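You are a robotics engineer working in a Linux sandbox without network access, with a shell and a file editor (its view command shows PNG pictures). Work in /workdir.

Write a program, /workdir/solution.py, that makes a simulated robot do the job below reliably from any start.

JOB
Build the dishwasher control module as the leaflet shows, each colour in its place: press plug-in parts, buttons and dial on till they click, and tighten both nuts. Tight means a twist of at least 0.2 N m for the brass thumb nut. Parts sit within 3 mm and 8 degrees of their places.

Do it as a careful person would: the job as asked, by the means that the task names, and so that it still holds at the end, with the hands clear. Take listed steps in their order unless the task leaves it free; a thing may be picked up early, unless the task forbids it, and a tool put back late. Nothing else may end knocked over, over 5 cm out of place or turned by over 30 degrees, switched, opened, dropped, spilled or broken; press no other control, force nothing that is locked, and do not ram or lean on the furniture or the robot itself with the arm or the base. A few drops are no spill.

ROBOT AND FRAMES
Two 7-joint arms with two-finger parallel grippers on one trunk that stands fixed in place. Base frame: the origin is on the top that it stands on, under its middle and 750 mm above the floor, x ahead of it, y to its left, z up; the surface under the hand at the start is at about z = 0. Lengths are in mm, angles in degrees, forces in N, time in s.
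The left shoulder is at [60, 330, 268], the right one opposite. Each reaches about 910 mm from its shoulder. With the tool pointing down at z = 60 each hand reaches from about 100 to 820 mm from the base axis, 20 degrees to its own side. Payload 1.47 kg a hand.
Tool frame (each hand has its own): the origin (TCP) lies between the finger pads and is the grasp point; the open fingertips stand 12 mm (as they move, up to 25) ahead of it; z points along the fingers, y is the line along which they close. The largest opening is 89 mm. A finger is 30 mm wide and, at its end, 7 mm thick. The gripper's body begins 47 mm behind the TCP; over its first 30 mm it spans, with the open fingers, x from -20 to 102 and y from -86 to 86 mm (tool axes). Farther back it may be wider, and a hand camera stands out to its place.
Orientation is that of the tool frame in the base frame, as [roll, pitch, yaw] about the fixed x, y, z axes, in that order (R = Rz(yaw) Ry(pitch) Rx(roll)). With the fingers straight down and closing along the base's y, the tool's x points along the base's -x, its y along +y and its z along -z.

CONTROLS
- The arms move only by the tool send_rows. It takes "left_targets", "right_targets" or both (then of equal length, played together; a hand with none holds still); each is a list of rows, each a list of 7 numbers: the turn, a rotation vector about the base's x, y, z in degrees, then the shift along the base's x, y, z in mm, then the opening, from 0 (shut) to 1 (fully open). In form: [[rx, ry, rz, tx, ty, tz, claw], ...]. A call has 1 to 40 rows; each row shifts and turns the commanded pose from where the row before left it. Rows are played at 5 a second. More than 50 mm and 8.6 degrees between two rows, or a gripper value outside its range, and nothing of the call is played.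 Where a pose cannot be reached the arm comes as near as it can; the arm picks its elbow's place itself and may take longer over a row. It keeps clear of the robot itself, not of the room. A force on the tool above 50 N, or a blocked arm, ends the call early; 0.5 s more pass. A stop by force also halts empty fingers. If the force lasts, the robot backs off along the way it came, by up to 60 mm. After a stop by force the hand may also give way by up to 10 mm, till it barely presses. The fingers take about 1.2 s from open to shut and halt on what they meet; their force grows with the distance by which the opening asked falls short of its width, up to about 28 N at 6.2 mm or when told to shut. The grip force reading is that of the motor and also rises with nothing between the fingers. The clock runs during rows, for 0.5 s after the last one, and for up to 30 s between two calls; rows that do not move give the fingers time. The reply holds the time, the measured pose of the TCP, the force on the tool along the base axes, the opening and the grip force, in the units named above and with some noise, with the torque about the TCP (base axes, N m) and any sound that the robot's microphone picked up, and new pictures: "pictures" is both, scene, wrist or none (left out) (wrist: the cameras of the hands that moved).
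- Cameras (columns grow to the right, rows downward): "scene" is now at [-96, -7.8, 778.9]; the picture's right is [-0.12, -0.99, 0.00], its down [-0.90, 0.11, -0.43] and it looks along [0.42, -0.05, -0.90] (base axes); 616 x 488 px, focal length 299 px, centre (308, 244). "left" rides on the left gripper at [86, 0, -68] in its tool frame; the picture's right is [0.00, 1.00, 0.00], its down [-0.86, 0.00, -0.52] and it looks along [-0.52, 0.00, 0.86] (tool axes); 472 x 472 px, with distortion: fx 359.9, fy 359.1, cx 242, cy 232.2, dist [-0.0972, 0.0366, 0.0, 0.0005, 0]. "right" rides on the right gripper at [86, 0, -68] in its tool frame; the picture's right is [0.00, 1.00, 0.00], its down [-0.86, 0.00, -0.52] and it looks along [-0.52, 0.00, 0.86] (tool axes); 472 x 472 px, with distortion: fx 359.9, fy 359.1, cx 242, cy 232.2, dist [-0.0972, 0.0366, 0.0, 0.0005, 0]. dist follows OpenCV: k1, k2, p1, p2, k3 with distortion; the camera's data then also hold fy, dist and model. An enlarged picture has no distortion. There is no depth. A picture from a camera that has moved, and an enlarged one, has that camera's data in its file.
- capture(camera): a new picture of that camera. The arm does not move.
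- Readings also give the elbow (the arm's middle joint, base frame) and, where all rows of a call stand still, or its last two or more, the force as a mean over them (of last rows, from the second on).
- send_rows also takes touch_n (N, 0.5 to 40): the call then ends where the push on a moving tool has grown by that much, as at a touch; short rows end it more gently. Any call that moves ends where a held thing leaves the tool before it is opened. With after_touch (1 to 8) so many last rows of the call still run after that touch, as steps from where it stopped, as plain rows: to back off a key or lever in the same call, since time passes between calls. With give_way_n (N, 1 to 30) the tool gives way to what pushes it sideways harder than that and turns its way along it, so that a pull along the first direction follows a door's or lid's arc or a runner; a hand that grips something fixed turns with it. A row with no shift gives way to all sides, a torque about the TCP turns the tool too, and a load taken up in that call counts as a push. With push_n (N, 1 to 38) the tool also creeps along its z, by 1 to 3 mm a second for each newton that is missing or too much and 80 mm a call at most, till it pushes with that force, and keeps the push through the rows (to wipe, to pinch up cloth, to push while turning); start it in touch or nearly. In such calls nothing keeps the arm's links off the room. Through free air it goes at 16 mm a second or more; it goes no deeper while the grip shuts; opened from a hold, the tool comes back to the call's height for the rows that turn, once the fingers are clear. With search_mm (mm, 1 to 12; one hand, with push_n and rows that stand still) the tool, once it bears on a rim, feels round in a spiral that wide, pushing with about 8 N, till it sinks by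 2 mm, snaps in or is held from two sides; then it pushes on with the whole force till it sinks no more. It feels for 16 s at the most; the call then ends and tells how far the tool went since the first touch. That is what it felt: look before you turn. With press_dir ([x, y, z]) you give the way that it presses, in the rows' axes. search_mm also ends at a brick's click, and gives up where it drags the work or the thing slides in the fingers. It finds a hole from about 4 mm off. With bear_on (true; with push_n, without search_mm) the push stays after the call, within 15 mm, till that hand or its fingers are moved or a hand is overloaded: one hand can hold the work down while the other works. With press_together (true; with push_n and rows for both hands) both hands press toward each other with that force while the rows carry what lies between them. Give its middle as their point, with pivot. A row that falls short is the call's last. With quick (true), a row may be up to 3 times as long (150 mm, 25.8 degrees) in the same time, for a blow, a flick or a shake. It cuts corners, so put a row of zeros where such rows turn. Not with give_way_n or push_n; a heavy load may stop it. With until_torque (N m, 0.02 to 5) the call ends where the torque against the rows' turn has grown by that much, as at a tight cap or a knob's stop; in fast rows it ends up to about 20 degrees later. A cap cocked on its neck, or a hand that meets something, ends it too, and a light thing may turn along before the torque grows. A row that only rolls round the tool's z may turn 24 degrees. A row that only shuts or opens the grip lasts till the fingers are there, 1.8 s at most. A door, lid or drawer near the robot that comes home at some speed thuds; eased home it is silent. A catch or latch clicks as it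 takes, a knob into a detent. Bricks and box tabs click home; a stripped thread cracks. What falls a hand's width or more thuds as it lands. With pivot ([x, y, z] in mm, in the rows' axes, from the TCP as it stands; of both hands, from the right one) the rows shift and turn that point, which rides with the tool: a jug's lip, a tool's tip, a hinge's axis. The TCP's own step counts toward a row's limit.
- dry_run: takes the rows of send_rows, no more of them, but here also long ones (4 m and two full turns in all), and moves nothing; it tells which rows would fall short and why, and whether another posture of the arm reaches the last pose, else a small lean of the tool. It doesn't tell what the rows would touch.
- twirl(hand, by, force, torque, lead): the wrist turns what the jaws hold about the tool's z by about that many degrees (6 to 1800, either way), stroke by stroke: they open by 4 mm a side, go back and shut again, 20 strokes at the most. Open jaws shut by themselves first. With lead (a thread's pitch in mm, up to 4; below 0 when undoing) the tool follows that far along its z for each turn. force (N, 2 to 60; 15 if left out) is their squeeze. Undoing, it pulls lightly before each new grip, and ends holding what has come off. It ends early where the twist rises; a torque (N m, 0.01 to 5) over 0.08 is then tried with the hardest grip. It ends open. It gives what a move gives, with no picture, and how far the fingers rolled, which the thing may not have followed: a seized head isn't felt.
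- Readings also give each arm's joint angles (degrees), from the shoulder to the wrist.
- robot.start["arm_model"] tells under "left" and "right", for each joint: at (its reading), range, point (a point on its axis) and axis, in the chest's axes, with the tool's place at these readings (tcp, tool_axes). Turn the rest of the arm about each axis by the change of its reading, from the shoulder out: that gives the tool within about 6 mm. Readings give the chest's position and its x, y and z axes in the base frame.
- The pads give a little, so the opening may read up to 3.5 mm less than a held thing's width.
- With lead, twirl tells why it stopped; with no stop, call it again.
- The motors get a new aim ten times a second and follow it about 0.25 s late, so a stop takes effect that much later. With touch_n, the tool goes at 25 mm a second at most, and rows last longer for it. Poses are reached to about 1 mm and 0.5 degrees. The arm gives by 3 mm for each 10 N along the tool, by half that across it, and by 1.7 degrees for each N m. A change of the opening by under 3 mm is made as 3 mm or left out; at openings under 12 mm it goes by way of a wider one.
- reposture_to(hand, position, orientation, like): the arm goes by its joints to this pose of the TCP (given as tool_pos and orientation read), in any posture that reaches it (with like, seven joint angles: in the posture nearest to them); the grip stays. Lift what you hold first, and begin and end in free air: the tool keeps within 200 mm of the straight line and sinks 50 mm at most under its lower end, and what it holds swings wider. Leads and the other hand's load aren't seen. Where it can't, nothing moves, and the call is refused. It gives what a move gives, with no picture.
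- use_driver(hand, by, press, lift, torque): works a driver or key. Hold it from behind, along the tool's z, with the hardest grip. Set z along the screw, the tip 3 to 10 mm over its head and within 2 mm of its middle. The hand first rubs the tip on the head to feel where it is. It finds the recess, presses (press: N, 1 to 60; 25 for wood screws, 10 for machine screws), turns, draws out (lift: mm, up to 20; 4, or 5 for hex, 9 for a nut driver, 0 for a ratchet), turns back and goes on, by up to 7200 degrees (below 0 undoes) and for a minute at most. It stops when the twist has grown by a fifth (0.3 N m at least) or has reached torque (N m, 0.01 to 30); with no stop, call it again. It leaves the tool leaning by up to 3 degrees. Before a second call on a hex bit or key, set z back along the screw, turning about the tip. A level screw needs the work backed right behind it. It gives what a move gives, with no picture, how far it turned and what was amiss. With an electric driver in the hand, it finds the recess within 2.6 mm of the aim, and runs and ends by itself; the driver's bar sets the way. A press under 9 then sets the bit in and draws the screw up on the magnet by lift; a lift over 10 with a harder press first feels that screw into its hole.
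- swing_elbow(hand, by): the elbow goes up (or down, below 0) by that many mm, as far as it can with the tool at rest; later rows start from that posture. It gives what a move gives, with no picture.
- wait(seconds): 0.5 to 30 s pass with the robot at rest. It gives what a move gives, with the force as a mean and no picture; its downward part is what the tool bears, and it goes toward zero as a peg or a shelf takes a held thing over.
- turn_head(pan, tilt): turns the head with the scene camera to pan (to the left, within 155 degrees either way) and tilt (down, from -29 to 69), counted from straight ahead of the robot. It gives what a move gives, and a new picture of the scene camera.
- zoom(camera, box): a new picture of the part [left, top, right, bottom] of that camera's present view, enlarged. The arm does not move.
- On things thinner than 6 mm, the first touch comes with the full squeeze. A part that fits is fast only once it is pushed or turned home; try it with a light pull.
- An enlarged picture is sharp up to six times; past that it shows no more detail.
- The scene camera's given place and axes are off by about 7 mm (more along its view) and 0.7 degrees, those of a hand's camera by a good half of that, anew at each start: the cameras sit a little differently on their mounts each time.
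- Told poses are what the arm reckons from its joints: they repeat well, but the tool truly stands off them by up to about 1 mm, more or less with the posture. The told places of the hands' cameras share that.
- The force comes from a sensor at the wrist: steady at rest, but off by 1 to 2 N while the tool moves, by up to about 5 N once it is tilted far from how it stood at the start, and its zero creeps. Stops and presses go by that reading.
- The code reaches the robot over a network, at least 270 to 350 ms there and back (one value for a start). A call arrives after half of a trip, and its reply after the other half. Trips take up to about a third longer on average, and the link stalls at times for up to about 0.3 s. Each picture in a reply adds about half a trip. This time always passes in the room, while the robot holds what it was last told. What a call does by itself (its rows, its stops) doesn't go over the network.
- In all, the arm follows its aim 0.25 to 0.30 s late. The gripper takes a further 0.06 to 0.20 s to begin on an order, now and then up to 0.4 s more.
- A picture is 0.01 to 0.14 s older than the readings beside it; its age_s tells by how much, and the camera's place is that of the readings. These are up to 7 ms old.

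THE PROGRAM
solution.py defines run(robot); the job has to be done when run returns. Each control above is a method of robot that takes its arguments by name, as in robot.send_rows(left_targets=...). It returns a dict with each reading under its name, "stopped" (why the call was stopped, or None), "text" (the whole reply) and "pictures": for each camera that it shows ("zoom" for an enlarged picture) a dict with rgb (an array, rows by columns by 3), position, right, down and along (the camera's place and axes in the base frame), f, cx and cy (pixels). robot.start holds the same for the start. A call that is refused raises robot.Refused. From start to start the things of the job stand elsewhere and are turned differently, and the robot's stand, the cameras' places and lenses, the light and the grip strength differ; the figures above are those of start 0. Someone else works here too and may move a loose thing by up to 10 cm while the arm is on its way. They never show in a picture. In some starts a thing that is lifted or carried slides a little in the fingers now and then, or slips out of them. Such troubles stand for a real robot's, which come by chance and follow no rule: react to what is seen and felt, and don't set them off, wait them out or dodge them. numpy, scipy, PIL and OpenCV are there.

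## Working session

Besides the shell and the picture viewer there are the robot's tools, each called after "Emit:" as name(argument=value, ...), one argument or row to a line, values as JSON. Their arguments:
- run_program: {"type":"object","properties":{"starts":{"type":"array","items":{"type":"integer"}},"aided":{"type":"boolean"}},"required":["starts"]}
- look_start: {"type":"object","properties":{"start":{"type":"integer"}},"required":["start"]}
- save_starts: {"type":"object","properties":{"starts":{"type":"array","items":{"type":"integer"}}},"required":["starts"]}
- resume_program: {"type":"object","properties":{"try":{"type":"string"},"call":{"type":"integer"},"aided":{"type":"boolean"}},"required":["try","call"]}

Start 0 reads:
clock: 0.0
left_tool_pos: [419.4, 330.4, 260.9]
left_orientation: [-180.0, 0.1, 180.0]
left_force: [0.0, 0.0, 0.0]
left_wrist_torque: [0.0, 0.0, 0.0]
left_opening: 88.7
left_grip_force: 0.1
left_joint angles: [-52.6, -32.9, 43.4, 132.7, 22.9, 73.7, 159.1]
left_elbow: [12.2, 206.9, 535.1]
right_tool_pos: [478.2, -114.9, 284.9]
right_orientation: [180.0, 0.0, 179.9]
right_force: [0.0, 0.0, 0.0]
right_wrist_torque: [0.0, 0.0, 0.0]
right_opening: 88.7
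right_grip_force: 0.2
right_joint angles: [22.8, -1.6, 4.4, 109.3, 0.1, 72.3, -152.8]
right_elbow: [99.0, -309.2, 562.2]
chest position: [0.1, 0.1, 267.8]
chest axes: [[1.0, 0.0, 0.0], [0.0, 1.0, 0.0], [0.0, 0.0, 1.0]]
head pan, tilt: [-6.9, 64.8]
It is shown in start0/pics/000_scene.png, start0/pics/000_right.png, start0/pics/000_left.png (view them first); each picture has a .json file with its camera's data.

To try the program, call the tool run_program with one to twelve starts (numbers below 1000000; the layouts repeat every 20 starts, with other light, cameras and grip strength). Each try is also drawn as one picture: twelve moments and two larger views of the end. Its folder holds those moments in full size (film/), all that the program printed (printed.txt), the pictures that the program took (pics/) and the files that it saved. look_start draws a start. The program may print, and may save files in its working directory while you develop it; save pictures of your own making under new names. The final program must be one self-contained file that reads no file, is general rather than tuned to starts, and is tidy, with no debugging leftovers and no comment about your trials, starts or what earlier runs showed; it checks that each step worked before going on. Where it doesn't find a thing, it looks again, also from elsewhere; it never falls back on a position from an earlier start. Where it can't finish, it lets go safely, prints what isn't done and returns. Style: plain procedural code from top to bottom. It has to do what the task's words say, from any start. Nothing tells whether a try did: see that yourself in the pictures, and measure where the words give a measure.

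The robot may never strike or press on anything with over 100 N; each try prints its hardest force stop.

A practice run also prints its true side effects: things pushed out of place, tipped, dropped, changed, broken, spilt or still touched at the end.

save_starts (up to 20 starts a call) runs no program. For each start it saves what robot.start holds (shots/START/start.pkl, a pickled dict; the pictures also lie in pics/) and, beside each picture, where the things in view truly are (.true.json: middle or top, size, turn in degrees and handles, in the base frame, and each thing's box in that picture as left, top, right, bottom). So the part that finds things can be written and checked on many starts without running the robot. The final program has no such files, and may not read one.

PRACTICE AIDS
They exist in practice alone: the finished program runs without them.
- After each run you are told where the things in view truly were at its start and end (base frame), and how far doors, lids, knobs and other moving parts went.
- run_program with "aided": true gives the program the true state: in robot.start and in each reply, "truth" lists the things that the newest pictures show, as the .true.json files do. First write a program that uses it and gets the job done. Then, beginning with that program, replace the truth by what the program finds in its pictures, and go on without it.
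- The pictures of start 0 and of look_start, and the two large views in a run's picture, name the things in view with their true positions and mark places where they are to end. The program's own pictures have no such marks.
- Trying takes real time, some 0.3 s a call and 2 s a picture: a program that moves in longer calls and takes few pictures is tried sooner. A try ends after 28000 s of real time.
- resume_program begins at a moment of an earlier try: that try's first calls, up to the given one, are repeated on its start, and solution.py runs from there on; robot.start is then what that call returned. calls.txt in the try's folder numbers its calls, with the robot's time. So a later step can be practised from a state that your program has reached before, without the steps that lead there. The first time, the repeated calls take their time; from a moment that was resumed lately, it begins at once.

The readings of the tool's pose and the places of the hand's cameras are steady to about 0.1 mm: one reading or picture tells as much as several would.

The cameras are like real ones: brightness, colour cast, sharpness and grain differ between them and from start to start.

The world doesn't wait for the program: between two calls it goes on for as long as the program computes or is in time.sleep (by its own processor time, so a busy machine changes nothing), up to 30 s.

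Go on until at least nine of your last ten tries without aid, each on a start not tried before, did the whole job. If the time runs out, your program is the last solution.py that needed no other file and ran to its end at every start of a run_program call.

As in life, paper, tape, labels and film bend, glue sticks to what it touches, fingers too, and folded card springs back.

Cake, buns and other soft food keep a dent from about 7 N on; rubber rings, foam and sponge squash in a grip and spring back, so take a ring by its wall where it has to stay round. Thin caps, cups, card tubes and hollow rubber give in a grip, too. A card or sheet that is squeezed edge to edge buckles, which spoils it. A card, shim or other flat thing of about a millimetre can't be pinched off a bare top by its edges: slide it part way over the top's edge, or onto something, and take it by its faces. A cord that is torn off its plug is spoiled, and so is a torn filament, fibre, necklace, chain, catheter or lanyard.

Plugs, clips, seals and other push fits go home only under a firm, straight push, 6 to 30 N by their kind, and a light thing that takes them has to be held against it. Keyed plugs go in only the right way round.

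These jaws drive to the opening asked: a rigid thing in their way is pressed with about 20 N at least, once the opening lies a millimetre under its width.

```bash
cd /workdir; ls -laR . | head -50; for f in start0/pics/*.json; do echo $f; cat $f; echo; done; nproc; free -g; python3 -c "import cv2, scipy, numpy, sys; print(sys.version, cv2.__version__, scipy.__version__, numpy.__version__)"
```

```text
.:
total 16
drwxr-xr-x  4 agent agent 4096 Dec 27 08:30 .
drwxr-xr-x 22 root  root  4096 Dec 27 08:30 ..
drwxr-xr-x  2 agent agent 4096 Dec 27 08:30 pics
drwxr-xr-x  3 agent agent 4096 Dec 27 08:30 start0

./pics:
total 8
drwxr-xr-x 2 agent agent 4096 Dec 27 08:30 .
drwxr-xr-x 4 agent agent 4096 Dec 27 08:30 ..

./start0:
total 12
drwxr-xr-x 3 agent agent 4096 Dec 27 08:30 .
drwxr-xr-x 4 agent agent 4096 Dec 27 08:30 ..
drwxr-xr-x 2 agent agent 4096 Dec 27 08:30 pics

./start0/pics:
total 1012
drwxr-xr-x 2 agent agent   4096 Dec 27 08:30 .
drwxr-xr-x 3 agent agent   4096 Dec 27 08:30 ..
-rw-r--r-- 1 agent agent    265 Jan  1  1970 000_left.json
-rw-r--r-- 1 agent agent 245115 Jan  1  1970 000_left.png
-rw-r--r-- 1 agent agent    268 Jan  1  1970 000_right.json
-rw-r--r-- 1 agent agent 324439 Jan  1  1970 000_right.png
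-rw-r--r-- 1 agent agent    194 Jan  1  1970 000_scene.json
-rw-r--r-- 1 agent agent 440570 Jan  1  1970 000_scene.png
start0/pics/000_left.json
{"position": [333.0, 330.3, 328.2], "right": [-0.0005, 1.0, 0.0006], "down": [0.857, 0.0001, 0.5153], "along": [0.5153, 0.0008, -0.857], "f": 359.9, "cx": 242.0, "cy": 232.2, "fy": 359.1, "dist": [-0.0972, 0.0366, 0.0, 0.0005, 0], "model": "radial", "age_s": 0.125}
start0/pics/000_right.json
{"position": [391.8, -114.9, 352.5], "right": [0.0015, 1.0, 0.0011], "down": [0.8576, -0.0018, 0.5143], "along": [0.5143, 0.0002, -0.8576], "f": 359.9, "cx": 242.0, "cy": 232.2, "fy": 359.1, "dist": [-0.0972, 0.0366, 0.0, 0.0005, 0], "model": "radial", "age_s": 0.114}
start0/pics/000_scene.json
{"position": [-96.0, -7.8, 778.9], "right": [-0.1203, -0.9927, 0.0], "down": [-0.8982, 0.1088, -0.426], "along": [0.4229, -0.0512, -0.9047], "f": 299.4, "cx": 308.0, "cy": 244.0, "age_s": 0.095}
2
               total        used        free      shared  buff/cache   available
Mem:               3           0           3           0           0           3
Swap:              0           0           0
3.13.15 (main, Aug  5 2026, 12:25:43) [GCC 15.3.0] 4.12.0 1.16.1 2.3.5
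```

View /workdir/start0/pics/000_scene.png

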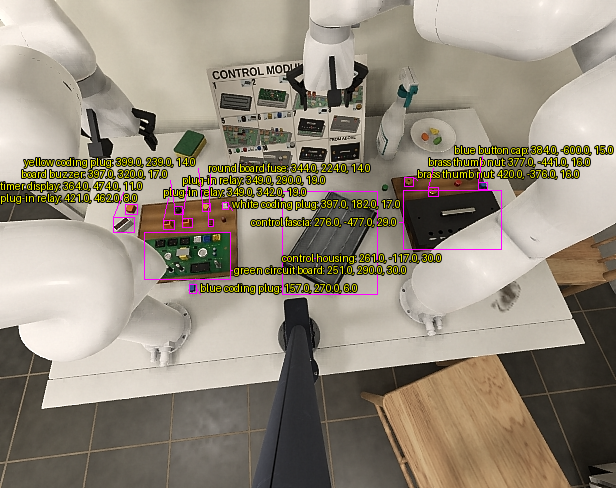

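View /workdir/start0/pics/000_right.png

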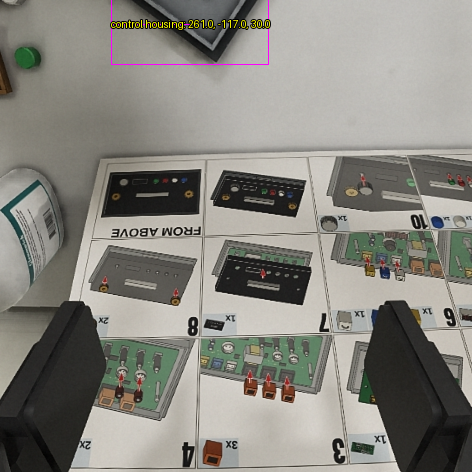

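View /workdir/start0/pics/000_left.png

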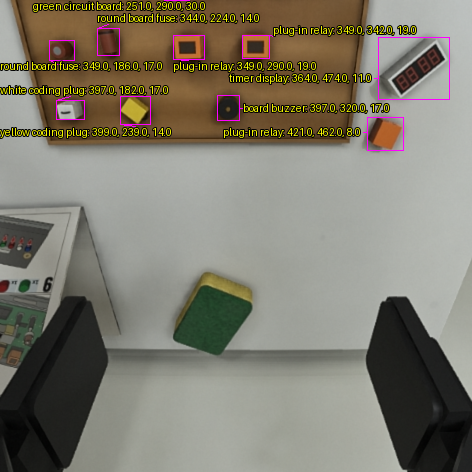

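Emit:
save_starts(
  starts=[0,1,2,3,4,5,6,7,8,9,10,11,12,13,14,15,16,17,18,19],
)

```text
shots/0: start.pkl, pics/000_scene.true.json, pics/000_right.true.json, pics/000_left.true.json
shots/1: start.pkl, pics/000_scene.true.json, pics/000_right.true.json, pics/000_left.true.json
shots/2: start.pkl, pics/000_scene.true.json, pics/000_right.true.json, pics/000_left.true.json
shots/3: start.pkl, pics/000_scene.true.json, pics/000_right.true.json, pics/000_left.true.json
shots/4: start.pkl, pics/000_scene.true.json, pics/000_right.true.json, pics/000_left.true.json
shots/5: start.pkl, pics/000_scene.true.json, pics/000_right.true.json, pics/000_left.true.json
shots/6: start.pkl, pics/000_scene.true.json, pics/000_right.true.json, pics/000_left.true.json
shots/7: start.pkl, pics/000_scene.true.json, pics/000_right.true.json, pics/000_left.true.json
shots/8: start.pkl, pics/000_scene.true.json, pics/000_right.true.json, pics/000_left.true.json
shots/9: start.pkl, pics/000_scene.true.json, pics/000_right.true.json, pics/000_left.true.json
shots/10: start.pkl, pics/000_scene.true.json, pics/000_right.true.json, pics/000_left.true.json
shots/11: start.pkl, pics/000_scene.true.json, pics/000_right.true.json, pics/000_left.true.json
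shots/12: start.pkl, pics/000_scene.true.json, pics/000_right.true.json, pics/000_left.true.json
shots/13: start.pkl, pics/000_scene.true.json, pics/000_right.true.json, pics/000_left.true.json
shots/14: start.pkl, pics/000_scene.true.json, pics/000_right.true.json, pics/000_left.true.json
shots/15: start.pkl, pics/000_scene.true.json, pics/000_right.true.json, pics/000_left.true.json
shots/16: start.pkl, pics/000_scene.true.json, pics/000_right.true.json, pics/000_left.true.json
shots/17: start.pkl, pics/000_scene.true.json, pics/000_right.true.json, pics/000_left.true.json
shots/18: start.pkl, pics/000_scene.true.json, pics/000_right.true.json, pics/000_left.true.json
shots/19: start.pkl, pics/000_scene.true.json, pics/000_right.true.json, pics/000_left.true.json
```

Emit:
look_start(
  start=1,
)

```text
clock: 0.0
left_tool_pos: [370.3, 278.1, 339.3]
left_orientation: [180.0, 0.0, -179.9]
left_force: [0.0, 0.0, 0.0]
left_wrist_torque: [0.0, 0.0, 0.0]
left_opening: 88.7
left_grip_force: 0.2
left_joint angles: [66.1, -44.3, -37.1, 126.3, -24.9, 91.5, -142.9]
left_elbow: [18.0, 502.8, 507.1]
right_tool_pos: [457.9, -68.6, 269.6]
right_orientation: [180.0, 0.0, -180.0]
right_force: [0.0, 0.0, 0.0]
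right_wrist_torque: [0.0, 0.0, 0.0]
right_opening: 88.7
right_grip_force: 0.1
right_joint angles: [29.4, -0.2, 4.0, 110.2, 0.0, 69.9, -146.7]
right_elbow: [103.1, -301.9, 560.9]
chest position: [-0.1, -0.2, 268.0]
chest axes: [[1.0, 0.0, 0.0], [0.0, 1.0, 0.0], [0.0, 0.0, 1.0]]
pictures: runs/002_start1/pics/000_scene.png, runs/002_start1/pics/000_right.png, runs/002_start1/pics/000_left.png
```

```bash
cd /workdir; ls -R shots/0 runs; cat shots/0/pics/000_scene.true.json; echo; python3 -c "
import pickle
d=pickle.load(open('shots/0/start.pkl','rb'))
for k,v in d.items():
    if k=='pictures':
        for c,p in v.items(): print(c,{a:(b.shape if a=='rgb' else b) for a,b in p.items()})
    else: print(k,':',v)
"
```

```text
runs:
002_start1

runs/002_start1:
pics

runs/002_start1/pics:
000_left.json
000_left.png
000_right.json
000_right.png
000_scene.json
000_scene.png

shots/0:
pics
start.pkl

shots/0/pics:
000_left.json
000_left.png
000_left.true.json
000_right.json
000_right.png
000_right.true.json
000_scene.json
000_scene.png
000_scene.true.json
{"time_s": 0.0, "things": [{"name": "control housing", "centre": [261.0, -117.0, 30.0], "size": [280.0, 160.0, 59.0], "yaw": 144.0, "tilt": 0, "foot_top_z": [0.0, 59.0], "box": [282, 191, 377, 294]}, {"name": "green circuit board", "centre": [251.0, 290.0, 30.0], "size": [240.0, 120.0, 43.0], "yaw": -90.0, "tilt": 0, "foot_top_z": [8.0, 51.0], "box": [144, 232, 230, 279]}, {"name": "control fascia", "centre": [276.0, -477.0, 29.0], "size": [264.0, 144.0, 42.0], "yaw": -88.0, "tilt": 0, "foot_top_z": [8.0, 50.0], "box": [403, 190, 501, 249]}, {"name": "plug-in relay", "centre": [421.0, 462.0, 8.0], "size": [20.0, 16.0, 22.0], "yaw": 74.0, "tilt": 90, "foot_top_z": [0.0, 16.0], "box": [125, 204, 137, 214]}, {"name": "plug-in relay",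 "centre": [349.0, 342.0, 19.0], "size": [20.0, 16.0, 22.0], "yaw": -90.0, "tilt": 0, "foot_top_z": [8.0, 30.0], "box": [163, 220, 174, 229]}, {"name": "plug-in relay", "centre": [349.0, 290.0, 19.0], "size": [20.0, 16.0, 22.0], "yaw": -90.0, "tilt": 0, "foot_top_z": [8.0, 30.0], "box": [182, 218, 192, 227]}, {"name": "round board fuse", "centre": [344.0, 224.0, 14.0], "size": [12.0, 12.0, 18.0], "yaw": -179.0, "tilt": 90, "foot_top_z": [8.0, 20.0], "box": [208, 219, 213, 226]}, {"name": "round board fuse", "centre": [349.0, 186.0, 17.0], "size": [12.0, 12.0, 18.0], "yaw": -90.0, "tilt": 0, "foot_top_z": [8.0, 26.0]}, {"name": "timer display", "centre": [364.0, 474.0, 11.0], "size": [46.0, 20.0, 22.0], "yaw": -47.0, "tilt": 0, "foot_top_z": [0.0, 22.0], "box": [113, 217, 134, 232]}, {"name": "board buzzer", "centre": [397.0, 320.0, 17.0], "size": [18.0, 18.0, 17.0], "yaw": -90.0, "tilt": 0, "foot_top_z": [8.0, 25.0], "box": [174, 206, 182, 214]}, {"name": "white coding plug", "centre": [397.0, 182.0, 17.0], "size": [14.0, 12.0, 18.0], "yaw": -90.0, "tilt": 0, "foot_top_z": [8.0, 26.0], "box": [222, 202, 228, 209]}, {"name": "blue coding plug", "centre": [157.0, 270.0, 6.0], "size": [14.0, 12.0, 18.0], "yaw": -89.0, "tilt": 90, "foot_top_z": [0.0, 12.0], "box": [189, 284, 196, 293]}, {"name": "yellow coding plug", "centre": [399.0, 239.0, 14.0], "size": [14.0, 12.0, 18.0], "yaw": 139.0, "tilt": 90, "foot_top_z": [8.0, 20.0], "box": [202, 203, 210, 211]}, {"name": "brass thumb nut", "centre": [420.0, -376.0, 16.0], "size": [26.0, 25.0, 15.0], "yaw": -88.0, "tilt": 0, "foot_top_z": [8.0, 23.0], "box": [404, 177, 413, 186]}, {"name": "brass thumb nut", "centre": [377.0, -441.0, 16.0], "size": [26.0, 25.0, 15.0], "yaw": -90.0, "tilt": 0, "foot_top_z": [8.0, 23.0], "box": [428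, 187, 438, 196]}, {"name": "blue button cap", "centre": [384.0, -600.0, 15.0], "size": [18.0, 18.0, 13.0], "yaw": 21.0, "tilt": 0, "foot_top_z": [8.0, 21.0], "box": [478, 182, 487, 189]}]}
stopped : None
text : clock: 0.0
left_tool_pos: [419.4, 330.4, 260.9]
left_orientation: [-180.0, 0.1, 180.0]
left_force: [0.0, 0.0, 0.0]
left_wrist_torque: [0.0, 0.0, 0.0]
left_opening: 88.7
left_grip_force: 0.1
left_joint angles: [-52.6, -32.9, 43.4, 132.7, 22.9, 73.7, 159.1]
left_elbow: [12.2, 206.9, 535.1]
right_tool_pos: [478.2, -114.9, 284.9]
right_orientation: [180.0, 0.0, 179.9]
right_force: [0.0, 0.0, 0.0]
right_wrist_torque: [0.0, 0.0, 0.0]
right_opening: 88.7
right_grip_force: 0.2
right_joint angles: [22.8, -1.6, 4.4, 109.3, 0.1, 72.3, -152.8]
right_elbow: [99.0, -309.2, 562.2]
chest position: [0.1, 0.1, 267.8]
chest axes: [[1.0, 0.0, 0.0], [0.0, 1.0, 0.0], [0.0, 0.0, 1.0]]
head pan, tilt: [-6.9, 64.8]
clock : 0.0
left_tool_pos : [419.4, 330.4, 260.9]
left_orientation : [-180.0, 0.1, 180.0]
left_force : [0.0, 0.0, 0.0]
left_wrist_torque : [0.0, 0.0, 0.0]
left_opening : 88.7
left_grip_force : 0.1
left_joint angles : [-52.6, -32.9, 43.4, 132.7, 22.9, 73.7, 159.1]
left_elbow : [12.2, 206.9, 535.1]
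right_tool_pos : [478.2, -114.9, 284.9]
right_orientation : [180.0, 0.0, 179.9]
right_force : [0.0, 0.0, 0.0]
right_wrist_torque : [0.0, 0.0, 0.0]
right_opening : 88.7
right_grip_force : 0.2
right_joint angles : [22.8, -1.6, 4.4, 109.3, 0.1, 72.3, -152.8]
right_elbow : [99.0, -309.2, 562.2]
chest position : [0.1, 0.1, 267.8]
chest axes : [[1.0, 0.0, 0.0], [0.0, 1.0, 0.0], [0.0, 0.0, 1.0]]
head pan, tilt : [-6.9, 64.8]
scene {'position': array([-96. ,  -7.8, 778.9]), 'right': array([-0.1203, -0.9927,  0.    ]), 'down': array([-0.8982,  0.1088, -0.426 ]), 'along': array([ 0.4229, -0.0512, -0.9047]), 'f': 299.4, 'cx': 308.0, 'cy': 244.0, 'age_s': 0.095, 'rgb': (488, 616, 3)}
right {'position': array([ 391.8, -114.9,  352.5]), 'right': array([0.0015, 1.    , 0.0011]), 'down': array([ 0.8576, -0.0018,  0.5143]), 'along': array([ 5.143e-01,  2.000e-04, -8.576e-01]), 'f': 359.9, 'cx': 242.0, 'cy': 232.2, 'fy': 359.1, 'dist': array([-0.0972,  0.0366,  0.    ,  0.0005,  0.    ]), 'model': 'radial', 'age_s': 0.114, 'rgb': (472, 472, 3)}
left {'position': array([333. , 330.3, 328.2]), 'right': array([-5.e-04,  1.e+00,  6.e-04]), 'down': array([8.570e-01, 1.000e-04, 5.153e-01]), 'along': array([ 5.153e-01,  8.000e-04, -8.570e-01]), 'f': 359.9, 'cx': 242.0, 'cy': 232.2, 'fy': 359.1, 'dist': array([-0.0972,  0.0366,  0.    ,  0.0005,  0.    ]), 'model': 'radial', 'age_s': 0.125, 'rgb': (472, 472, 3)}
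arm_model : {'left': {'at': [-52.65, -32.87, 43.43, 132.68, 22.9, 73.72, 159.13], 'range': [[-175.0, 175.0], [-116.0, 118.0], [-175.0, 175.0], [-3.0, 181.0], [-175.0, 175.0], [-95.0, 178.0], [-175.0, 175.0]], 'point': [[60.0, 330.0, 0.0], [60.0, 330.0, 0.0], [-36.5, 203.6, 246.1], [11.6, 207.1, 266.8], [348.3, 303.3, 239.6], [348.3, 303.3, 239.6], [419.4, 330.4, 142.7]], 'axis': [[0.0, 0.0, -1.0], [-0.7949, 0.6067, 0.0], [0.3293, 0.4315, -0.8399], [-0.2269, 0.8996, 0.3731], [-0.8971, -0.3423, 0.2796], [-0.3566, 0.9343, -0.0006], [-0.0009, 0.0003, 1.0]], 'slides': [False, False, False, False, False, False, False], 'tcp': [419.5, 330.4, -7.1], 'tool_axes': [[-1.0, -0.0003, -0.0009], [-0.0003, 1.0, -0.0003], [0.0009, -0.0003, -1.0]]}, 'right': {'at': [22.79, -1.56, 4.36, 109.3, 0.14, 72.27, -152.82], 'range': [[-175.0, 175.0], [-116.0, 118.0], [-175.0, 175.0], [-3.0, 181.0], [-175.0, 175.0], [-95.0, 178.0], [-175.0, 175.0]], 'point': [[60.0, -330.0, 0.0], [60.0, -330.0, 0.0], [52.7, -333.1, 292.9], [99.4, -309.1, 294.3], [410.7, -149.6, 263.8], [410.7, -149.6, 263.8], [478.3, -114.9, 166.7]], 'axis': [[0.0, 0.0, 1.0], [-0.3874, 0.9219, 0.0], [-0.025, -0.0105, 0.9996], [-0.4563, 0.8898, -0.0021], [0.8478, 0.434, -0.3048], [-0.4556, 0.8902, 0.0003], [-0.0004, 0.0002, -1.0]], 'slides': [False, False, False, False, False, False, False], 'tcp': [478.2, -114.9, 16.9], 'tool_axes': [[-1.0, 0.0013, 0.0004], [0.0013, 1.0, 0.0002], [-0.0004, 0.0002, -1.0]]}}
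```

View /workdir/runs/002_start1/pics/000_scene.png

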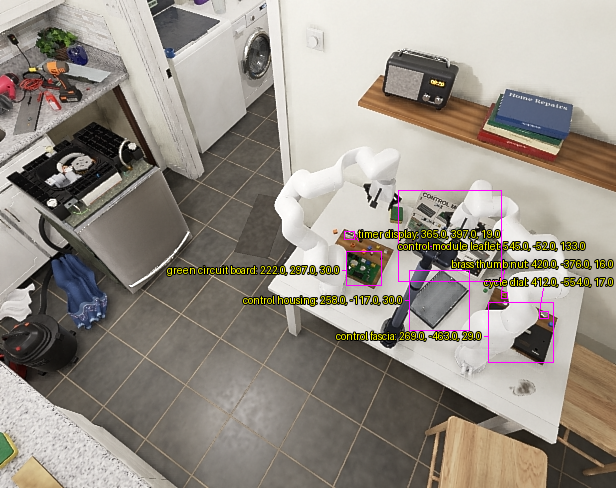

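```bash
cd /workdir; mkdir -p dev; cat > dev/sheet.py <<'E'
import cv2, numpy as np, sys
def sheet(files, cols, out, scale=1.0, labels=None):
    ims=[cv2.imread(f) if isinstance(f,str) else f for f in files]
    ims=[cv2.resize(i,None,fx=scale,fy=scale,interpolation=cv2.INTER_AREA if scale<1 else cv2.INTER_CUBIC) for i in ims]
    h=max(i.shape[0] for i in ims); w=max(i.shape[1] for i in ims)
    rows=(len(ims)+cols-1)//cols
    S=np.zeros((rows*h,cols*w,3),np.uint8)
    for k,i in enumerate(ims):
        r,c=divmod(k,cols)
        S[r*h:r*h+i.shape[0],c*w:c*w+i.shape[1]]=i
        if labels: cv2.putText(S,str(labels[k]),(c*w+4,r*h+16),0,0.55,(0,0,255),2)
    cv2.imwrite(out,S)
if __name__=='__main__':
    out=sys.argv[1]; cols=int(sys.argv[2]); sc=float(sys.argv[3]); fs=sys.argv[4:]
    sheet(fs,cols,out,sc,[f.split('/')[-1][:-4] for f in fs])
E
python3 -c "
import sys; sys.path.insert(0,'dev')
from sheet import sheet
sheet([f'shots/{i}/pics/000_scene.png' for i in range(0,9)],3,'dev/s1.png',1,list(range(9)))
sheet([f'shots/{i}/pics/000_scene.png' for i in range(9,20)],4,'dev/s2.png',0.8,list(range(9,20)))
import pickle, numpy as np
np.set_printoptions(precision=2,suppress=True,linewidth=200)
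for i in range(20):
    d=pickle.load(open(f'shots/{i}/start.pkl','rb'))
    p=d['pictures']
    print(i,p['scene']['position'],p['scene']['along'],p['scene']['f'],p['scene']['rgb'].shape,d.get('head pan, tilt'),'|',p['left']['f'],p['left']['rgb'].shape,p['left'].get('dist'), d['left_tool_pos'],d['right_tool_pos'], d['chest position'], np.array(p['left']['position'])-d['left_tool_pos'], p['left']['along'])
"
```

```text
0 [-96.   -7.8 778.9] [ 0.42 -0.05 -0.9 ] 299.4 (488, 616, 3) [-6.9, 64.8] | 359.9 (472, 472, 3) [-0.1   0.04  0.    0.    0.  ] [419.4, 330.4, 260.9] [478.2, -114.9, 284.9] [0.1, 0.1, 267.8] [-86.4  -0.1  67.3] [ 0.52  0.   -0.86]
1 [-680.8    6.1 1560.7] [ 0.49  0.29 -0.83] 364.1 (488, 616, 3) None | 359.9 (472, 472, 3) [-0.1   0.04  0.    0.    0.  ] [370.3, 278.1, 339.3] [457.9, -68.6, 269.6] [-0.1, -0.2, 268.0] [-86.3   0.   67.7] [ 0.52  0.   -0.86]
2 [-982.1 -231.  1180.1] [ 0.66  0.38 -0.64] 345.8 (488, 616, 3) None | 359.9 (472, 472, 3) [-0.1   0.04  0.    0.    0.  ] [381.2, 263.2, 314.7] [387.9, -52.2, 300.8] [0.0, 0.1, 267.9] [-86.5  -0.3  67.3] [ 0.52  0.   -0.86]
3 [-94.8  -7.9 779.9] [ 0.44 -0.05 -0.9 ] 275.4 (488, 616, 3) [-6.9, 63.9] | 359.9 (472, 472, 3) [-0.1   0.04  0.    0.    0.  ] [377.4, 268.8, 323.1] [379.0, -100.3, 294.5] [-0.1, 0.0, 267.9] [-86.2   0.1  67.6] [ 0.52 -0.   -0.86]
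4 [-1369.9  2479.4   747.7] [ 0.73 -0.49 -0.47] 443.6 (488, 616, 3) None | 359.9 (472, 472, 3) [-0.1   0.04  0.    0.    0.  ] [186.2, 710.1, 331.7] [549.3, -329.9, 215.9] [-0.2, -0.1, 268.0] [-86.6   0.   67.5] [ 0.52 -0.   -0.86]
5 [-94.3  -8.6 780.3] [ 0.44 -0.06 -0.89] 261.9 (488, 616, 3) [-7.5, 63.5] | 359.9 (472, 472, 3) [-0.1   0.04  0.    0.    0.  ] [382.0, 262.9, 307.1] [377.3, -105.0, 300.6] [-0.1, 0.1, 268.0] [-86.8   0.   67.2] [ 0.52  0.   -0.85]
6 [-1133.3  -451.3   660.9] [ 0.79  0.49 -0.37] 330.1 (488, 616, 3) None | 359.9 (472, 472, 3) [-0.1   0.04  0.    0.    0.  ] [510.3, 338.8, 266.0] [451.8, -101.6, 280.3] [0.0, -0.2, 268.0] [-87.   -0.2  67. ] [ 0.52  0.   -0.86]
7 [-96.8  -6.6 778.1] [ 0.41 -0.04 -0.91] 268.3 (488, 616, 3) [-6.0, 65.4] | 359.9 (472, 472, 3) [-0.1   0.04  0.    0.    0.  ] [439.5, 309.2, 286.6] [388.4, -47.6, 298.1] [0.1, 0.0, 268.1] [-86.6   0.4  67.8] [ 0.52  0.   -0.86]
8 [-469.7 2357.6  951.5] [ 0.46 -0.56 -0.69] 337.8 (488, 616, 3) None | 359.9 (472, 472, 3) [-0.1   0.04  0.    0.    0.  ] [368.6, 280.6, 325.7] [452.1, -100.1, 258.2] [-0.0, -0.1, 268.0] [-86.6  -0.1  67.6] [ 0.52 -0.   -0.86]
9 [-1200.5  2207.7  1288.6] [ 0.61 -0.41 -0.67] 442.5 (488, 616, 3) None | 359.9 (472, 472, 3) [-0.1   0.04  0.    0.    0.  ] [371.8, 411.8, 336.9] [461.7, -29.0, 296.2] [-0.1, 0.0, 267.9] [-86.4   0.   67.3] [ 0.52  0.   -0.86]
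10 [-1337.9  -348.3  1258.4] [ 0.71  0.42 -0.56] 417.4 (488, 616, 3) None | 359.9 (472, 472, 3) [-0.1   0.04  0.    0.    0.  ] [395.6, 239.8, 275.3] [382.4, -84.3, 332.7] [-0.0, 0.1, 268.1] [-86.5   0.   67.3] [ 0.52  0.   -0.85]
11 [-867.5 -264.  1307.2] [ 0.6   0.39 -0.7 ] 353.1 (488, 616, 3) None | 359.9 (472, 472, 3) [-0.1   0.04  0.    0.    0.  ] [413.1, 208.8, 268.2] [371.6, -123.3, 318.3] [0.0, 0.0, 267.9] [-87.    0.1  67.4] [ 0.52 -0.   -0.86]
12 [-671.    11.4 1539.7] [ 0.49  0.29 -0.82] 359.9 (488, 616, 3) None | 359.9 (472, 472, 3) [-0.1   0.04  0.    0.    0.  ] [378.0, 351.6, 343.7] [460.6, -43.5, 259.2] [0.0, 0.1, 268.2] [-86.8   0.   67.5] [ 0.52  0.   -0.86]
13 [-1142.7  -486.8   552.2] [ 0.81  0.51 -0.3 ] 326.5 (488, 616, 3) None | 359.9 (472, 472, 3) [-0.1   0.04  0.    0.    0.  ] [460.7, 270.2, 251.1] [377.5, -105.2, 330.5] [-0.1, 0.0, 268.0] [-86.8  -0.3  67.6] [ 0.52  0.   -0.86]
14 [-581.3 2376.7 1068.2] [ 0.48 -0.5  -0.72] 331.8 (488, 616, 3) None | 359.9 (472, 472, 3) [-0.1   0.04  0.    0.    0.  ] [339.9, 525.3, 348.8] [384.2, 75.7, 316.5] [0.2, -0.1, 268.0] [-86.4   0.2  67.9] [ 0.52 -0.   -0.86]
15 [-189.9 -305.3 1546.3] [ 0.18  0.38 -0.91] 286.4 (488, 616, 3) None | 359.9 (472, 472, 3) [-0.1   0.04  0.    0.    0.  ] [413.5, 207.7, 293.3] [366.1, -139.2, 349.3] [0.0, -0.0, 268.0] [-86.5   0.3  67.6] [ 0.52 -0.   -0.86]
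16 [-98.1  -6.3 777.1] [ 0.4  -0.04 -0.92] 296.4 (488, 616, 3) [-5.8, 66.4] | 359.9 (472, 472, 3) [-0.1   0.04  0.    0.    0.  ] [380.9, 262.8, 346.7] [455.4, -82.8, 260.1] [-0.1, -0.0, 268.0] [-86.3  -0.3  67.4] [ 0.52  0.   -0.86]
17 [    8.7 -1055.3   384.6] [ 0.27  0.91 -0.31] 552.5 (488, 616, 3) None | 359.9 (472, 472, 3) [-0.1   0.04  0.    0.    0.  ] [387.8, 253.2, 322.8] [523.3, -23.1, 265.7] [-0.1, -0.1, 268.1] [-86.6   0.1  67.7] [ 0.52  0.   -0.86]
18 [-88.9  -7.  785.1] [ 0.51 -0.05 -0.86] 258.4 (488, 616, 3) [-5.7, 59.4] | 359.9 (472, 472, 3) [-0.1   0.04  0.    0.    0.  ] [413.4, 337.7, 257.1] [389.7, -37.5, 334.8] [0.0, -0.0, 267.9] [-85.9   0.1  66.9] [ 0.52  0.   -0.86]
19 [ -42.8 -939.6  701.5] [ 0.23  0.77 -0.59] 479.1 (488, 616, 3) None | 359.9 (472, 472, 3) [-0.1   0.04  0.    0.    0.  ] [368.3, 280.5, 349.4] [375.8, -110.5, 349.4] [-0.2, 0.2, 268.0] [-86.9   0.   67.6] [ 0.52 -0.   -0.86]
```

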